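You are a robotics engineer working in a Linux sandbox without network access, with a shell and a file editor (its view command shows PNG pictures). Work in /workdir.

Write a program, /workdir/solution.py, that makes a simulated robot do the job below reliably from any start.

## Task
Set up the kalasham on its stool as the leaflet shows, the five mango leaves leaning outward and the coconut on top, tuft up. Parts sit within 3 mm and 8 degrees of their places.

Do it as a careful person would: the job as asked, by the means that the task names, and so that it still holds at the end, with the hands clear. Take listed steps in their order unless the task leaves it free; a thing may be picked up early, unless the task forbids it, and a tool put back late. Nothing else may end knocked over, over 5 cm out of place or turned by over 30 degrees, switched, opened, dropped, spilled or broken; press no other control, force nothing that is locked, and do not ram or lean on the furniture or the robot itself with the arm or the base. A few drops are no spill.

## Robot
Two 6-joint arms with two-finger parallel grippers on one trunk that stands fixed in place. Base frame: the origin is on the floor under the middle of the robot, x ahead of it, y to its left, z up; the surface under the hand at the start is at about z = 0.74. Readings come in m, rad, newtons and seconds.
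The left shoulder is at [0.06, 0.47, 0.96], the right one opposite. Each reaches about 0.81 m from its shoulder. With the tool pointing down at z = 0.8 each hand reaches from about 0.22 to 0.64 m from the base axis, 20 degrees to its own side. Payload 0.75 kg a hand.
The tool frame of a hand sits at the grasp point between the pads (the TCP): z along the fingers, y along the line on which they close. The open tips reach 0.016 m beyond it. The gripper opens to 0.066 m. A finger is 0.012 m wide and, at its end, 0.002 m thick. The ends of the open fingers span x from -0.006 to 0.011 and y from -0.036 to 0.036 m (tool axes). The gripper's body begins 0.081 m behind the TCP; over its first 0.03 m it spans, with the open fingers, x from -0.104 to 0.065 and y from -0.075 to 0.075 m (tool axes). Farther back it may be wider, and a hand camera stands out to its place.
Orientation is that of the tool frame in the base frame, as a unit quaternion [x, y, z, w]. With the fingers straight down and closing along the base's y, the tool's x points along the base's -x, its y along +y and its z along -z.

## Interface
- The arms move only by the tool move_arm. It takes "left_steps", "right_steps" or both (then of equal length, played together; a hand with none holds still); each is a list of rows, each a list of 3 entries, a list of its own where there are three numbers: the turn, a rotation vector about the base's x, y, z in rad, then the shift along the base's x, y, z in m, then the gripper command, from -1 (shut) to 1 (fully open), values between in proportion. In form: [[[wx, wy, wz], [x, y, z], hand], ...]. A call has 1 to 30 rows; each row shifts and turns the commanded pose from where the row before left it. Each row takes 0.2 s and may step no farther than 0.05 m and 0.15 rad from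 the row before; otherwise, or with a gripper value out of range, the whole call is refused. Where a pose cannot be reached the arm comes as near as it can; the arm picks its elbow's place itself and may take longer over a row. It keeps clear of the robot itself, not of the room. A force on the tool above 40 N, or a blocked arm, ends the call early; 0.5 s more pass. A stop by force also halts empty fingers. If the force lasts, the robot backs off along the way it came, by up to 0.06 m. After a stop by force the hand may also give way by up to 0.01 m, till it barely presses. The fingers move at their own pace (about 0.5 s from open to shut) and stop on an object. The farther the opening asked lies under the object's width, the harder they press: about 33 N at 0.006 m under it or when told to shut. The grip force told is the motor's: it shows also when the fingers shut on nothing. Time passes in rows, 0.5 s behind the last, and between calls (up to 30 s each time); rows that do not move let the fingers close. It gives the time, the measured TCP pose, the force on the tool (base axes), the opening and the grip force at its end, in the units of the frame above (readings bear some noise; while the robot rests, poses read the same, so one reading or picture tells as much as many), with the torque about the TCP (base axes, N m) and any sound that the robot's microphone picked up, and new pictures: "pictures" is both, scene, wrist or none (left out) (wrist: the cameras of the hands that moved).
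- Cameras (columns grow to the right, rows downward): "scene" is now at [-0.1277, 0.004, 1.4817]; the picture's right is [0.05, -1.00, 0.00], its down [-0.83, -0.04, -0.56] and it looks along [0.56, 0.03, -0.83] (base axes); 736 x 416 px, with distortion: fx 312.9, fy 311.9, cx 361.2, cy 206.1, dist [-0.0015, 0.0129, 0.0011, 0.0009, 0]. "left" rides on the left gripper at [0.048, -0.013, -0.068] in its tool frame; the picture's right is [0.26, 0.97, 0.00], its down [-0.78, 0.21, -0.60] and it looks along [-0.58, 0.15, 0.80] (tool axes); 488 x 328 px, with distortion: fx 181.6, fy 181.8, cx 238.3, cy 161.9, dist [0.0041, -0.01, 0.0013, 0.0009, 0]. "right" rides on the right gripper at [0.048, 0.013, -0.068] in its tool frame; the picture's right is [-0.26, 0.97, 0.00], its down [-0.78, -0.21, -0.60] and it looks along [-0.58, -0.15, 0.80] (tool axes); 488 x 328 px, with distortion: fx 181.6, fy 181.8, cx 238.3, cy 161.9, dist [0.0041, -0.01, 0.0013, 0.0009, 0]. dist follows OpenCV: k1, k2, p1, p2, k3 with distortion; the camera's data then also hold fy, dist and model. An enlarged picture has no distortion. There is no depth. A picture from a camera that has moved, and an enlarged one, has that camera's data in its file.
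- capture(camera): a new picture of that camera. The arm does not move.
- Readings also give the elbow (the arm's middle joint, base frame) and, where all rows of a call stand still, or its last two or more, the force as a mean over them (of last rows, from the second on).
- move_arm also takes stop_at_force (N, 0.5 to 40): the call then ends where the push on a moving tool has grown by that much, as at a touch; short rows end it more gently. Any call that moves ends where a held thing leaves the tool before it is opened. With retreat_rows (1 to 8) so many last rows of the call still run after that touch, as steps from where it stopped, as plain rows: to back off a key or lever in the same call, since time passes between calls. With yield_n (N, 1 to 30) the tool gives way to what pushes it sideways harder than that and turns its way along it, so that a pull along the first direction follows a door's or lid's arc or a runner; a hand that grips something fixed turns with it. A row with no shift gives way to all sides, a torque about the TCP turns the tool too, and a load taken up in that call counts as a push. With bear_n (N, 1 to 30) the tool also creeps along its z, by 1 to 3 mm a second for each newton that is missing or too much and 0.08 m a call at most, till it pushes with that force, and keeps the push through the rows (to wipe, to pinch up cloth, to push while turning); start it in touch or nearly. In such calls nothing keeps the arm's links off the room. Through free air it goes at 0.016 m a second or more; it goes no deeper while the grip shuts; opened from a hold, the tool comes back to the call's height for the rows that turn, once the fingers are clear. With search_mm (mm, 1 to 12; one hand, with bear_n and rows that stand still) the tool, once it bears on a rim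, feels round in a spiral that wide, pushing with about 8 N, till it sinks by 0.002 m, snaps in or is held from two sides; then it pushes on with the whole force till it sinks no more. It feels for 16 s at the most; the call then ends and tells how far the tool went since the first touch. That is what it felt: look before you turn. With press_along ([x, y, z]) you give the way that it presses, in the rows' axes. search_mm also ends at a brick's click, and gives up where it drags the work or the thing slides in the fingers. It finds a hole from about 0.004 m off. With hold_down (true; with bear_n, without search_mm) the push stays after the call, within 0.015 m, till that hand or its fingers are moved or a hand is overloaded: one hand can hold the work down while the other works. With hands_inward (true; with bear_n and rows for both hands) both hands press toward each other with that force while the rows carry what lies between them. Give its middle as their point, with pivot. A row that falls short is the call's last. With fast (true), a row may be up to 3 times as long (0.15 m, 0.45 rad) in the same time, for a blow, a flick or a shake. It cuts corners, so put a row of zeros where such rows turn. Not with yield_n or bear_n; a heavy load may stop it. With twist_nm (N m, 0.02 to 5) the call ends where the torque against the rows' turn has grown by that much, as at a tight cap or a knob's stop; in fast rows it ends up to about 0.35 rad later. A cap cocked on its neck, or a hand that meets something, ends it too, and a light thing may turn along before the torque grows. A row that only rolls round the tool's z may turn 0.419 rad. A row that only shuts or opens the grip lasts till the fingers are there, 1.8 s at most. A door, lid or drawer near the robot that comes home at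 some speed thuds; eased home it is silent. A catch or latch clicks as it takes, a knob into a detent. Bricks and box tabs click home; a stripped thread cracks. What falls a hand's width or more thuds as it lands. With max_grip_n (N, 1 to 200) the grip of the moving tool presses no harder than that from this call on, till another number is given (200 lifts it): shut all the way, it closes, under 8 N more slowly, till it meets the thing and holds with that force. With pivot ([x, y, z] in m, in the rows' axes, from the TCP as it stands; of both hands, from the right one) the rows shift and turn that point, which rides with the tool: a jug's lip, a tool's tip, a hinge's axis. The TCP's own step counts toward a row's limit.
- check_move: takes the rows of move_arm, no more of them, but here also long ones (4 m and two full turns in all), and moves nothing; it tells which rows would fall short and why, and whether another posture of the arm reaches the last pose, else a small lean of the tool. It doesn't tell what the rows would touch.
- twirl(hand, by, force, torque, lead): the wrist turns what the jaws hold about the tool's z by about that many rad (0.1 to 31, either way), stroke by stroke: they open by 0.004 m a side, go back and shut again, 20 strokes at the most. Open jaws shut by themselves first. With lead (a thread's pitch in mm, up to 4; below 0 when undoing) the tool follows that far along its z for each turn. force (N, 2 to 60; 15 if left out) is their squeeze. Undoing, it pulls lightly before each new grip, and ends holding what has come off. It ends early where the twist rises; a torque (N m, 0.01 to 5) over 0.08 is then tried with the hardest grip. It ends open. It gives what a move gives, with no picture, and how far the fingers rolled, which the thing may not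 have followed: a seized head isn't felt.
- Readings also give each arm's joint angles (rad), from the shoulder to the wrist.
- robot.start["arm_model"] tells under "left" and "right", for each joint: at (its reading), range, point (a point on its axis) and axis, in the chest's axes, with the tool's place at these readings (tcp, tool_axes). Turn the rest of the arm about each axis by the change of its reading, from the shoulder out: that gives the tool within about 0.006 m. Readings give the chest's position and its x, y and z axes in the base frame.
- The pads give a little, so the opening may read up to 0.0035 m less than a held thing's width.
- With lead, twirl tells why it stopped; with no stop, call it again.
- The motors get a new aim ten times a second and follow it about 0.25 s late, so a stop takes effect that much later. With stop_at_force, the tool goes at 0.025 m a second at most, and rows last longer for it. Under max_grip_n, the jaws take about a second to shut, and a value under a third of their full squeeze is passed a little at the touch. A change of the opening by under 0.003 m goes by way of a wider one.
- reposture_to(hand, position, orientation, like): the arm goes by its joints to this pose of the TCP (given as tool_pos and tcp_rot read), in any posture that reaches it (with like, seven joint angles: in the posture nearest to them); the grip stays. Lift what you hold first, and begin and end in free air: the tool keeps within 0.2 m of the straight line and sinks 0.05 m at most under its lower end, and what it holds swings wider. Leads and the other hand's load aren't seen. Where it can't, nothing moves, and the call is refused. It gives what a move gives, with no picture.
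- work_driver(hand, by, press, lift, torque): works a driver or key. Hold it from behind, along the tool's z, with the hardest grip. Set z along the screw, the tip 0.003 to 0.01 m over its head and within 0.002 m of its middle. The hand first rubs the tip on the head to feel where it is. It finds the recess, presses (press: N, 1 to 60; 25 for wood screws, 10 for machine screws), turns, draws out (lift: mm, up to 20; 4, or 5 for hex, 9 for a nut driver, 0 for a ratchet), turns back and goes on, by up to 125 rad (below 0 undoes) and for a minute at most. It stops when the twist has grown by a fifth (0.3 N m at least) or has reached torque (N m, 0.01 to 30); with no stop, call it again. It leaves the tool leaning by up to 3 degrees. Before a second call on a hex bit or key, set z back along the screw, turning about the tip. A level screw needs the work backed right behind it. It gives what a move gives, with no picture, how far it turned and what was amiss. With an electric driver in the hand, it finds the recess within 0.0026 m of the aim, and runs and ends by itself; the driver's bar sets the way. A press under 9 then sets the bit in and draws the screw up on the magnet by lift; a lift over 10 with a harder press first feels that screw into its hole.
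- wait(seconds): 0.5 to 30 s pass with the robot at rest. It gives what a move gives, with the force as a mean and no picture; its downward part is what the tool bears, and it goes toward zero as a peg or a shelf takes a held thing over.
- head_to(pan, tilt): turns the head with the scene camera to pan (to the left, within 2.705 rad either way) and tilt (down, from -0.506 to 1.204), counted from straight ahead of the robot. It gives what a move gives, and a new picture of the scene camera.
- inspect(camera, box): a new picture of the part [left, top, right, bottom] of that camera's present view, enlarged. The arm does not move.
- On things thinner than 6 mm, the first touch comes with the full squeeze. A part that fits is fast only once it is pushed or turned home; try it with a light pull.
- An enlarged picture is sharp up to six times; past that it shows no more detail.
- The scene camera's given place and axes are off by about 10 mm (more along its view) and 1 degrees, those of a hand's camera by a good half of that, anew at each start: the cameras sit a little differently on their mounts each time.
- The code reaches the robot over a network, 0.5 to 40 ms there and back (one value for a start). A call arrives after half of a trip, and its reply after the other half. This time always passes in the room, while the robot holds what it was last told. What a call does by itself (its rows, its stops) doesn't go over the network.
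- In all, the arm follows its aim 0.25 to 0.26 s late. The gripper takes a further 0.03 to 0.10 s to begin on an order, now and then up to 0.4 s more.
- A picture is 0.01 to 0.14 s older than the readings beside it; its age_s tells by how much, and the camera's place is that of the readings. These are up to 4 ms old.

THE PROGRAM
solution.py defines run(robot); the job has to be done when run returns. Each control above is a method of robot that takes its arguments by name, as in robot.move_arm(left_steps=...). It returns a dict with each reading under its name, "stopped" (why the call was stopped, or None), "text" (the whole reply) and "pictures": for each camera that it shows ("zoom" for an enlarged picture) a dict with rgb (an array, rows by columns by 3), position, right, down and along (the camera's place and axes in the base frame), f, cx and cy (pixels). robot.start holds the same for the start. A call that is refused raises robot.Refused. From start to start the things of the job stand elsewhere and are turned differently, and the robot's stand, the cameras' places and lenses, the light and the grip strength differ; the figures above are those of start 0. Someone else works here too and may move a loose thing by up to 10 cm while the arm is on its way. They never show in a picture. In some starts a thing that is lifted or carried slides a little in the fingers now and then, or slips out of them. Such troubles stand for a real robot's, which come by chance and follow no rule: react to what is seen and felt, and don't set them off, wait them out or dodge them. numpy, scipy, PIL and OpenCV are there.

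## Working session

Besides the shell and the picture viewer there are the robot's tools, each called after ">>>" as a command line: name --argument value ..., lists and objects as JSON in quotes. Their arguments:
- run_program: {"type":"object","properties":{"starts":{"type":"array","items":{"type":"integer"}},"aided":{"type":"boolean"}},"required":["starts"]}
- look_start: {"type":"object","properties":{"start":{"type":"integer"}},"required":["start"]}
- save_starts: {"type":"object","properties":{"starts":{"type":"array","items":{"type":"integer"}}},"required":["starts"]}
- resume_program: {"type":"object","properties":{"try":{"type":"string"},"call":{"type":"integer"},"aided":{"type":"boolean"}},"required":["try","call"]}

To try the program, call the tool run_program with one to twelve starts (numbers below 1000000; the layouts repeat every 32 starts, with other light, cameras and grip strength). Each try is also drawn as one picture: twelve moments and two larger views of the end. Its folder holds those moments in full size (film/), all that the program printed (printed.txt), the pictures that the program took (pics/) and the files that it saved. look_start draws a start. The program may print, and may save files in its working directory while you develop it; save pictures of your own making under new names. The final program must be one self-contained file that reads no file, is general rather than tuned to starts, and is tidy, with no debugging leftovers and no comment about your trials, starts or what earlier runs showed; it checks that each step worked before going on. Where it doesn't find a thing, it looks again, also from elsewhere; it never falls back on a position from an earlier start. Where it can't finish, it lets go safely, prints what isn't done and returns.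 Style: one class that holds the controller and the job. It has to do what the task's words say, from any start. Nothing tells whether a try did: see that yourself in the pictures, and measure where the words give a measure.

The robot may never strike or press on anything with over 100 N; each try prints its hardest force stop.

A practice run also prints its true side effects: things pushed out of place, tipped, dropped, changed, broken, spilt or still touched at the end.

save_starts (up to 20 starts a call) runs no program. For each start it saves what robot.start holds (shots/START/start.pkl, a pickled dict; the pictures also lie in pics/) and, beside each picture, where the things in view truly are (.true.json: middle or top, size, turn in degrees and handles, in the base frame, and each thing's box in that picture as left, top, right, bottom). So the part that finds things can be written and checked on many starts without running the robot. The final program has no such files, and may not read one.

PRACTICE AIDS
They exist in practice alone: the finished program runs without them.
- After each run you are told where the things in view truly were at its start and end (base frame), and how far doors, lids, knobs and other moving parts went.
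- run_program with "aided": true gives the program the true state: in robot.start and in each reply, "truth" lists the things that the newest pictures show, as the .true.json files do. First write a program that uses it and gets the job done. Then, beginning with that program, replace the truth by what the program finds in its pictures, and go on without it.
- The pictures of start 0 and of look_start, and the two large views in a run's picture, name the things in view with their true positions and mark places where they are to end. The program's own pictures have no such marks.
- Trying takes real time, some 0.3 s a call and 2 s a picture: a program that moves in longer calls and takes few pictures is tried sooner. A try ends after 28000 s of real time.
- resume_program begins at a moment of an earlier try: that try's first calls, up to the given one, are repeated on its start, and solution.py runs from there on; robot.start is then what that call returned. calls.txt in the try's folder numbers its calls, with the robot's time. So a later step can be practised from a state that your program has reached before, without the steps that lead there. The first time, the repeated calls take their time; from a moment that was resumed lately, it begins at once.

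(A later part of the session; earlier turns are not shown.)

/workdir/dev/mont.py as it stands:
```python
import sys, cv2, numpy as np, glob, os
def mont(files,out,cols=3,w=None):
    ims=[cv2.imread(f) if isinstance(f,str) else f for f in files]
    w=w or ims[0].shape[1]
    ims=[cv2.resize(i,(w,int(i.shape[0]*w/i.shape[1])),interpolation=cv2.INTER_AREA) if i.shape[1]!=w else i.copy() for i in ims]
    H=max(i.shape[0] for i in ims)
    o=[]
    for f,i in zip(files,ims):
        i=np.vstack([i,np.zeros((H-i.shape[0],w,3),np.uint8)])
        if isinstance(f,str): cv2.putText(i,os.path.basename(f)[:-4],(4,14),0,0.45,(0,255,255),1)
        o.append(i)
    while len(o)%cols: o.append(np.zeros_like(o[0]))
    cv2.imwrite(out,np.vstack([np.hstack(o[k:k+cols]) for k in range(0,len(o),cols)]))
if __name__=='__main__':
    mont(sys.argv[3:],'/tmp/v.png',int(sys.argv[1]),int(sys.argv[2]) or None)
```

>>> run_program --starts '[129,131,138,151,154,155]' --aided true

```text
start 129: the program ran to its end; ended at 1484 s after 702 calls; force stops 0; side effects: none; picture: runs/030_start129/film.png
truly, at the start (base frame, m): kalasham stool middle [0.537, -0.031, 0.764], turned 76.0 degrees; brass pot ring middle [0.421, 0.168, 0.76], turned -80.0 degrees; kalasham pot middle [0.595, 0.169, 0.798], turned 38.0 degrees; marigold ring middle [0.387, 0.363, 0.757], turned 117.0 degrees; brass leaf collar middle [0.35, -0.231, 0.765], turned 27.0 degrees; enamel mango leaf middle [0.367, -0.018, 0.747], turned 102.0 degrees; enamel mango leaf middle [0.569, -0.198, 0.751], turned -34.0 degrees; enamel mango leaf middle [0.425, -0.328, 0.751], turned -116.0 degrees; enamel mango leaf middle [0.574, -0.361, 0.748], turned -108.0 degrees; enamel mango leaf middle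 [0.627, -0.358, 0.746], turned -31.0 degrees; turmeric coconut middle [0.57, 0.509, 0.774], turned 8.0 degrees; red felt board middle [0.5, -0.01, 0.753], turned -90.0 degrees
truly, at the end (base frame, m): kalasham stool middle [0.536, -0.029, 0.764], turned 76.0 degrees; brass pot ring middle [0.536, -0.029, 0.783], turned 3.0 degrees; kalasham pot middle [0.535, -0.03, 0.835], turned 12.0 degrees; marigold ring middle [0.535, -0.029, 0.859], turned -178.0 degrees; brass leaf collar middle [0.535, -0.031, 0.885], turned -50.0 degrees; enamel mango leaf middle [0.456, -0.036, 0.932], turned -176.0 degrees; enamel mango leaf middle [0.505, 0.043, 0.932], turned 112.0 degrees; enamel mango leaf middle [0.602, -0.073, 0.932], turned -32.0 degrees; enamel mango leaf middle [0.595, 0.021, 0.932], turned 40.0 degrees; enamel mango leaf middle [0.516, -0.107, 0.932], turned -104.0 degrees; turmeric coconut middle [0.534, -0.03, 0.95], turned -144.0 degrees
10 done

start 131: the program ran to its end; ended at 1389 s after 714 calls; force stops 0; side effects: none; picture: runs/030_start131/film.png
truly, at the start (base frame, m): kalasham stool middle [0.384, -0.091, 0.764], turned -12.0 degrees; brass pot ring middle [0.441, 0.104, 0.76], turned -50.0 degrees; kalasham pot middle [0.579, -0.094, 0.798], turned 23.0 degrees; marigold ring middle [0.417, 0.245, 0.757], turned -102.0 degrees; brass leaf collar middle [0.437, -0.274, 0.765], turned 98.0 degrees; enamel mango leaf middle [0.582, -0.518, 0.741], turned -5.0 degrees; enamel mango leaf middle [0.356, -0.242, 0.746], turned -125.0 degrees; enamel mango leaf middle [0.631, -0.332, 0.746], turned -73.0 degrees; enamel mango leaf middle [0.473, -0.523, 0.741], turned -126.0 degrees; enamel mango leaf middle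 [0.441, -0.437, 0.746], turned -40.0 degrees; turmeric coconut middle [0.741, 0.202, 0.773], turned 74.0 degrees; red felt board middle [0.487, -0.067, 0.753], turned -88.0 degrees
truly, at the end (base frame, m): kalasham stool middle [0.384, -0.091, 0.764], turned -12.0 degrees; brass pot ring middle [0.383, -0.092, 0.783], turned 0.0 degrees; kalasham pot middle [0.384, -0.093, 0.835], turned -18.0 degrees; marigold ring middle [0.384, -0.093, 0.859], turned -10.0 degrees; brass leaf collar middle [0.384, -0.094, 0.885], turned 25.0 degrees; enamel mango leaf middle [0.351, -0.022, 0.932], turned 115.0 degrees; enamel mango leaf middle [0.305, -0.103, 0.932], turned -173.0 degrees; enamel mango leaf middle [0.631, -0.332, 0.746], turned -73.0 degrees; enamel mango leaf middle [0.452, -0.133, 0.932], turned -29.0 degrees; enamel mango leaf middle [0.442, -0.04, 0.932], turned 43.0 degrees; turmeric coconut middle [0.741, 0.202, 0.773], turned 74.0 degrees
8 done

start 138: the program ran to its end; ended at 2524 s after 1203 calls; force stops 0; side effects: kalasham leaf on the floor; picture: runs/030_start138/film.png
truly, at the start (base frame, m): kalasham stool middle [0.522, -0.005, 0.764], turned -91.0 degrees; brass pot ring middle [0.403, 0.178, 0.76], turned -95.0 degrees; kalasham pot middle [0.544, 0.152, 0.798], turned -128.0 degrees; marigold ring middle [0.366, 0.295, 0.757], turned -6.0 degrees; brass leaf collar middle [0.445, -0.159, 0.766], turned -91.0 degrees; enamel mango leaf middle [0.336, 0.02, 0.747], turned 8.0 degrees; enamel mango leaf middle [0.441, -0.352, 0.747], turned 58.0 degrees; enamel mango leaf middle [0.532, -0.107, 0.751], turned 134.0 degrees; enamel mango leaf middle [0.568, -0.365, 0.746], turned -113.0 degrees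; enamel mango leaf middle [0.624, -0.237, 0.747], turned -106.0 degrees; turmeric coconut middle [0.802, 0.278, 0.773], turned 85.0 degrees; red felt board middle [0.492, -0.004, 0.753], turned -91.0 degrees
truly, at the end (base frame, m): kalasham stool middle [0.541, 0.011, 0.764], turned -90.0 degrees; brass pot ring middle [0.541, 0.011, 0.783], turned -23.0 degrees; kalasham pot middle [0.541, 0.012, 0.835], turned -158.0 degrees; marigold ring middle [0.541, 0.011, 0.859], turned 22.0 degrees; brass leaf collar middle [0.541, 0.011, 0.885], turned -126.0 degrees; enamel mango leaf middle [0.606, -0.033, 0.932], turned -36.0 degrees; enamel mango leaf middle [0.514, -0.063, 0.932], turned -108.0 degrees; enamel mango leaf middle [0.517, 0.087, 0.932], turned 108.0 degrees; enamel mango leaf middle [0.605, 0.058, 0.932], turned 36.0 degrees; turmeric coconut middle [0.802, 0.278, 0.773], turned 85.0 degrees
8 done

start 151: the program ran to its end; ended at 692 s after 412 calls; force stops 0; side effects: none; picture: runs/030_start151/film.png
truly, at the start (base frame, m): kalasham stool middle [0.473, -0.053, 0.764], turned -165.0 degrees; brass pot ring middle [0.324, -0.01, 0.757], turned -170.0 degrees; kalasham pot middle [0.576, 0.12, 0.798], turned -90.0 degrees; marigold ring middle [0.416, 0.28, 0.757], turned 133.0 degrees; brass leaf collar middle [0.418, -0.229, 0.765], turned -90.0 degrees; enamel mango leaf middle [0.436, -0.338, 0.751], turned 159.0 degrees; enamel mango leaf middle [0.606, 0.024, 0.751], turned -139.0 degrees; enamel mango leaf middle [0.596, -0.214, 0.751], turned 46.0 degrees; enamel mango leaf middle [0.453, -0.437, 0.747], turned 152.0 degrees; enamel mango leaf middle [0.54, -0.5, 0.741], turned -174.0 degrees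; turmeric coconut middle [0.621, 0.472, 0.773], turned -17.0 degrees; red felt board middle [0.505, -0.054, 0.753], turned -90.0 degrees
truly, at the end (base frame, m): kalasham stool middle [0.472, -0.054, 0.764], turned -165.0 degrees; brass pot ring middle [0.472, -0.055, 0.783], turned 95.0 degrees; kalasham pot middle [0.473, -0.054, 0.835], turned -114.0 degrees; marigold ring middle [0.473, -0.055, 0.875], turned -135.0 degrees; brass leaf collar middle [0.418, -0.229, 0.765], turned -90.0 degrees; enamel mango leaf middle [0.436, -0.338, 0.751], turned 159.0 degrees; enamel mango leaf middle [0.606, 0.024, 0.751], turned -139.0 degrees; enamel mango leaf middle [0.596, -0.214, 0.751], turned 46.0 degrees; enamel mango leaf middle [0.453, -0.437, 0.747], turned 152.0 degrees; enamel mango leaf middle [0.54, -0.5, 0.741], turned -174.0 degrees; turmeric coconut middle [0.621, 0.472, 0.773], turned -17.0 degrees
2 done

start 154: the program ran to its end; ended at 1363 s after 623 calls; force stops 0; side effects: none; picture: runs/030_start154/film.png
truly, at the start (base frame, m): kalasham stool middle [0.53, -0.06, 0.764], turned -90.0 degrees; brass pot ring middle [0.319, -0.119, 0.757], turned 157.0 degrees; kalasham pot middle [0.567, 0.143, 0.798], turned 98.0 degrees; marigold ring middle [0.393, 0.115, 0.757], turned -56.0 degrees; brass leaf collar middle [0.35, -0.252, 0.765], turned -118.0 degrees; enamel mango leaf middle [0.435, -0.38, 0.751], turned 29.0 degrees; enamel mango leaf middle [0.466, -0.502, 0.741], turned -154.0 degrees; enamel mango leaf middle [0.565, -0.489, 0.741], turned 160.0 degrees; enamel mango leaf middle [0.634, -0.362, 0.746], turned 134.0 degrees; enamel mango leaf middle [0.619, -0.396, 0.747], turned -160.0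 degrees; turmeric coconut middle [0.545, 0.419, 0.773], turned 11.0 degrees; red felt board middle [0.5, -0.06, 0.753], turned -90.0 degrees
truly, at the end (base frame, m): kalasham stool middle [0.531, -0.062, 0.764], turned -90.0 degrees; brass pot ring middle [0.531, -0.063, 0.783], turned 23.0 degrees; kalasham pot middle [0.531, -0.063, 0.835], turned 71.0 degrees; marigold ring middle [0.53, -0.062, 0.859], turned -151.0 degrees; brass leaf collar middle [0.53, -0.064, 0.885], turned 158.0 degrees; enamel mango leaf middle [0.452, -0.059, 0.932], turned 176.0 degrees; enamel mango leaf middle [0.598, -0.022, 0.932], turned 32.0 degrees; enamel mango leaf middle [0.592, -0.114, 0.932], turned -40.0 degrees; enamel mango leaf middle [0.504, -0.138, 0.932], turned -112.0 degrees; enamel mango leaf middle [0.511, 0.013, 0.932], turned 104.0 degrees; turmeric coconut middle [0.531, -0.065, 0.95], turned 156.0 degrees
10 done

start 155: the program ran to its end; ended at 1447 s after 588 calls; force stops 0; side effects: none; picture: runs/030_start155/film.png
truly, at the start (base frame, m): kalasham stool middle [0.467, -0.004, 0.764], turned 94.0 degrees; brass pot ring middle [0.403, 0.129, 0.76], turned -72.0 degrees; kalasham pot middle [0.52, 0.165, 0.798], turned -90.0 degrees; marigold ring middle [0.332, 0.352, 0.757], turned 18.0 degrees; brass leaf collar middle [0.292, 0.119, 0.765], turned -178.0 degrees; enamel mango leaf middle [0.318, 0.007, 0.748], turned 92.0 degrees; enamel mango leaf middle [0.332, -0.327, 0.751], turned -14.0 degrees; enamel mango leaf middle [0.607, -0.013, 0.747], turned -112.0 degrees; enamel mango leaf middle [0.302, -0.082, 0.747], turned -21.0 degrees; enamel mango leaf middle [0.54, -0.172, 0.751], turned -129.0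 degrees; turmeric coconut middle [0.735, 0.271, 0.773], turned 135.0 degrees; red felt board middle [0.45, -0.01, 0.753], turned -90.0 degrees; kalasham leaflet middle [0.748, -0.062, 0.873], turned -95.0 degrees
truly, at the end (base frame, m): kalasham stool middle [0.466, -0.003, 0.764], turned 94.0 degrees; brass pot ring middle [0.467, -0.004, 0.783], turned -25.0 degrees; kalasham pot middle [0.467, -0.004, 0.835], turned -134.0 degrees; marigold ring middle [0.465, -0.005, 0.859], turned 90.0 degrees; brass leaf collar middle [0.466, -0.005, 0.885], turned 169.0 degrees; enamel mango leaf middle [0.451, -0.083, 0.932], turned -101.0 degrees; enamel mango leaf middle [0.525, 0.048, 0.932], turned 43.0 degrees; enamel mango leaf middle [0.606, -0.013, 0.747], turned -112.0 degrees; enamel mango leaf middle [0.535, -0.045, 0.932], turned -29.0 degrees; enamel mango leaf middle [0.54, -0.172, 0.751], turned -129.0 degrees; turmeric coconut middle [0.735, 0.271, 0.773], turned 135.0 degrees
7 done
```

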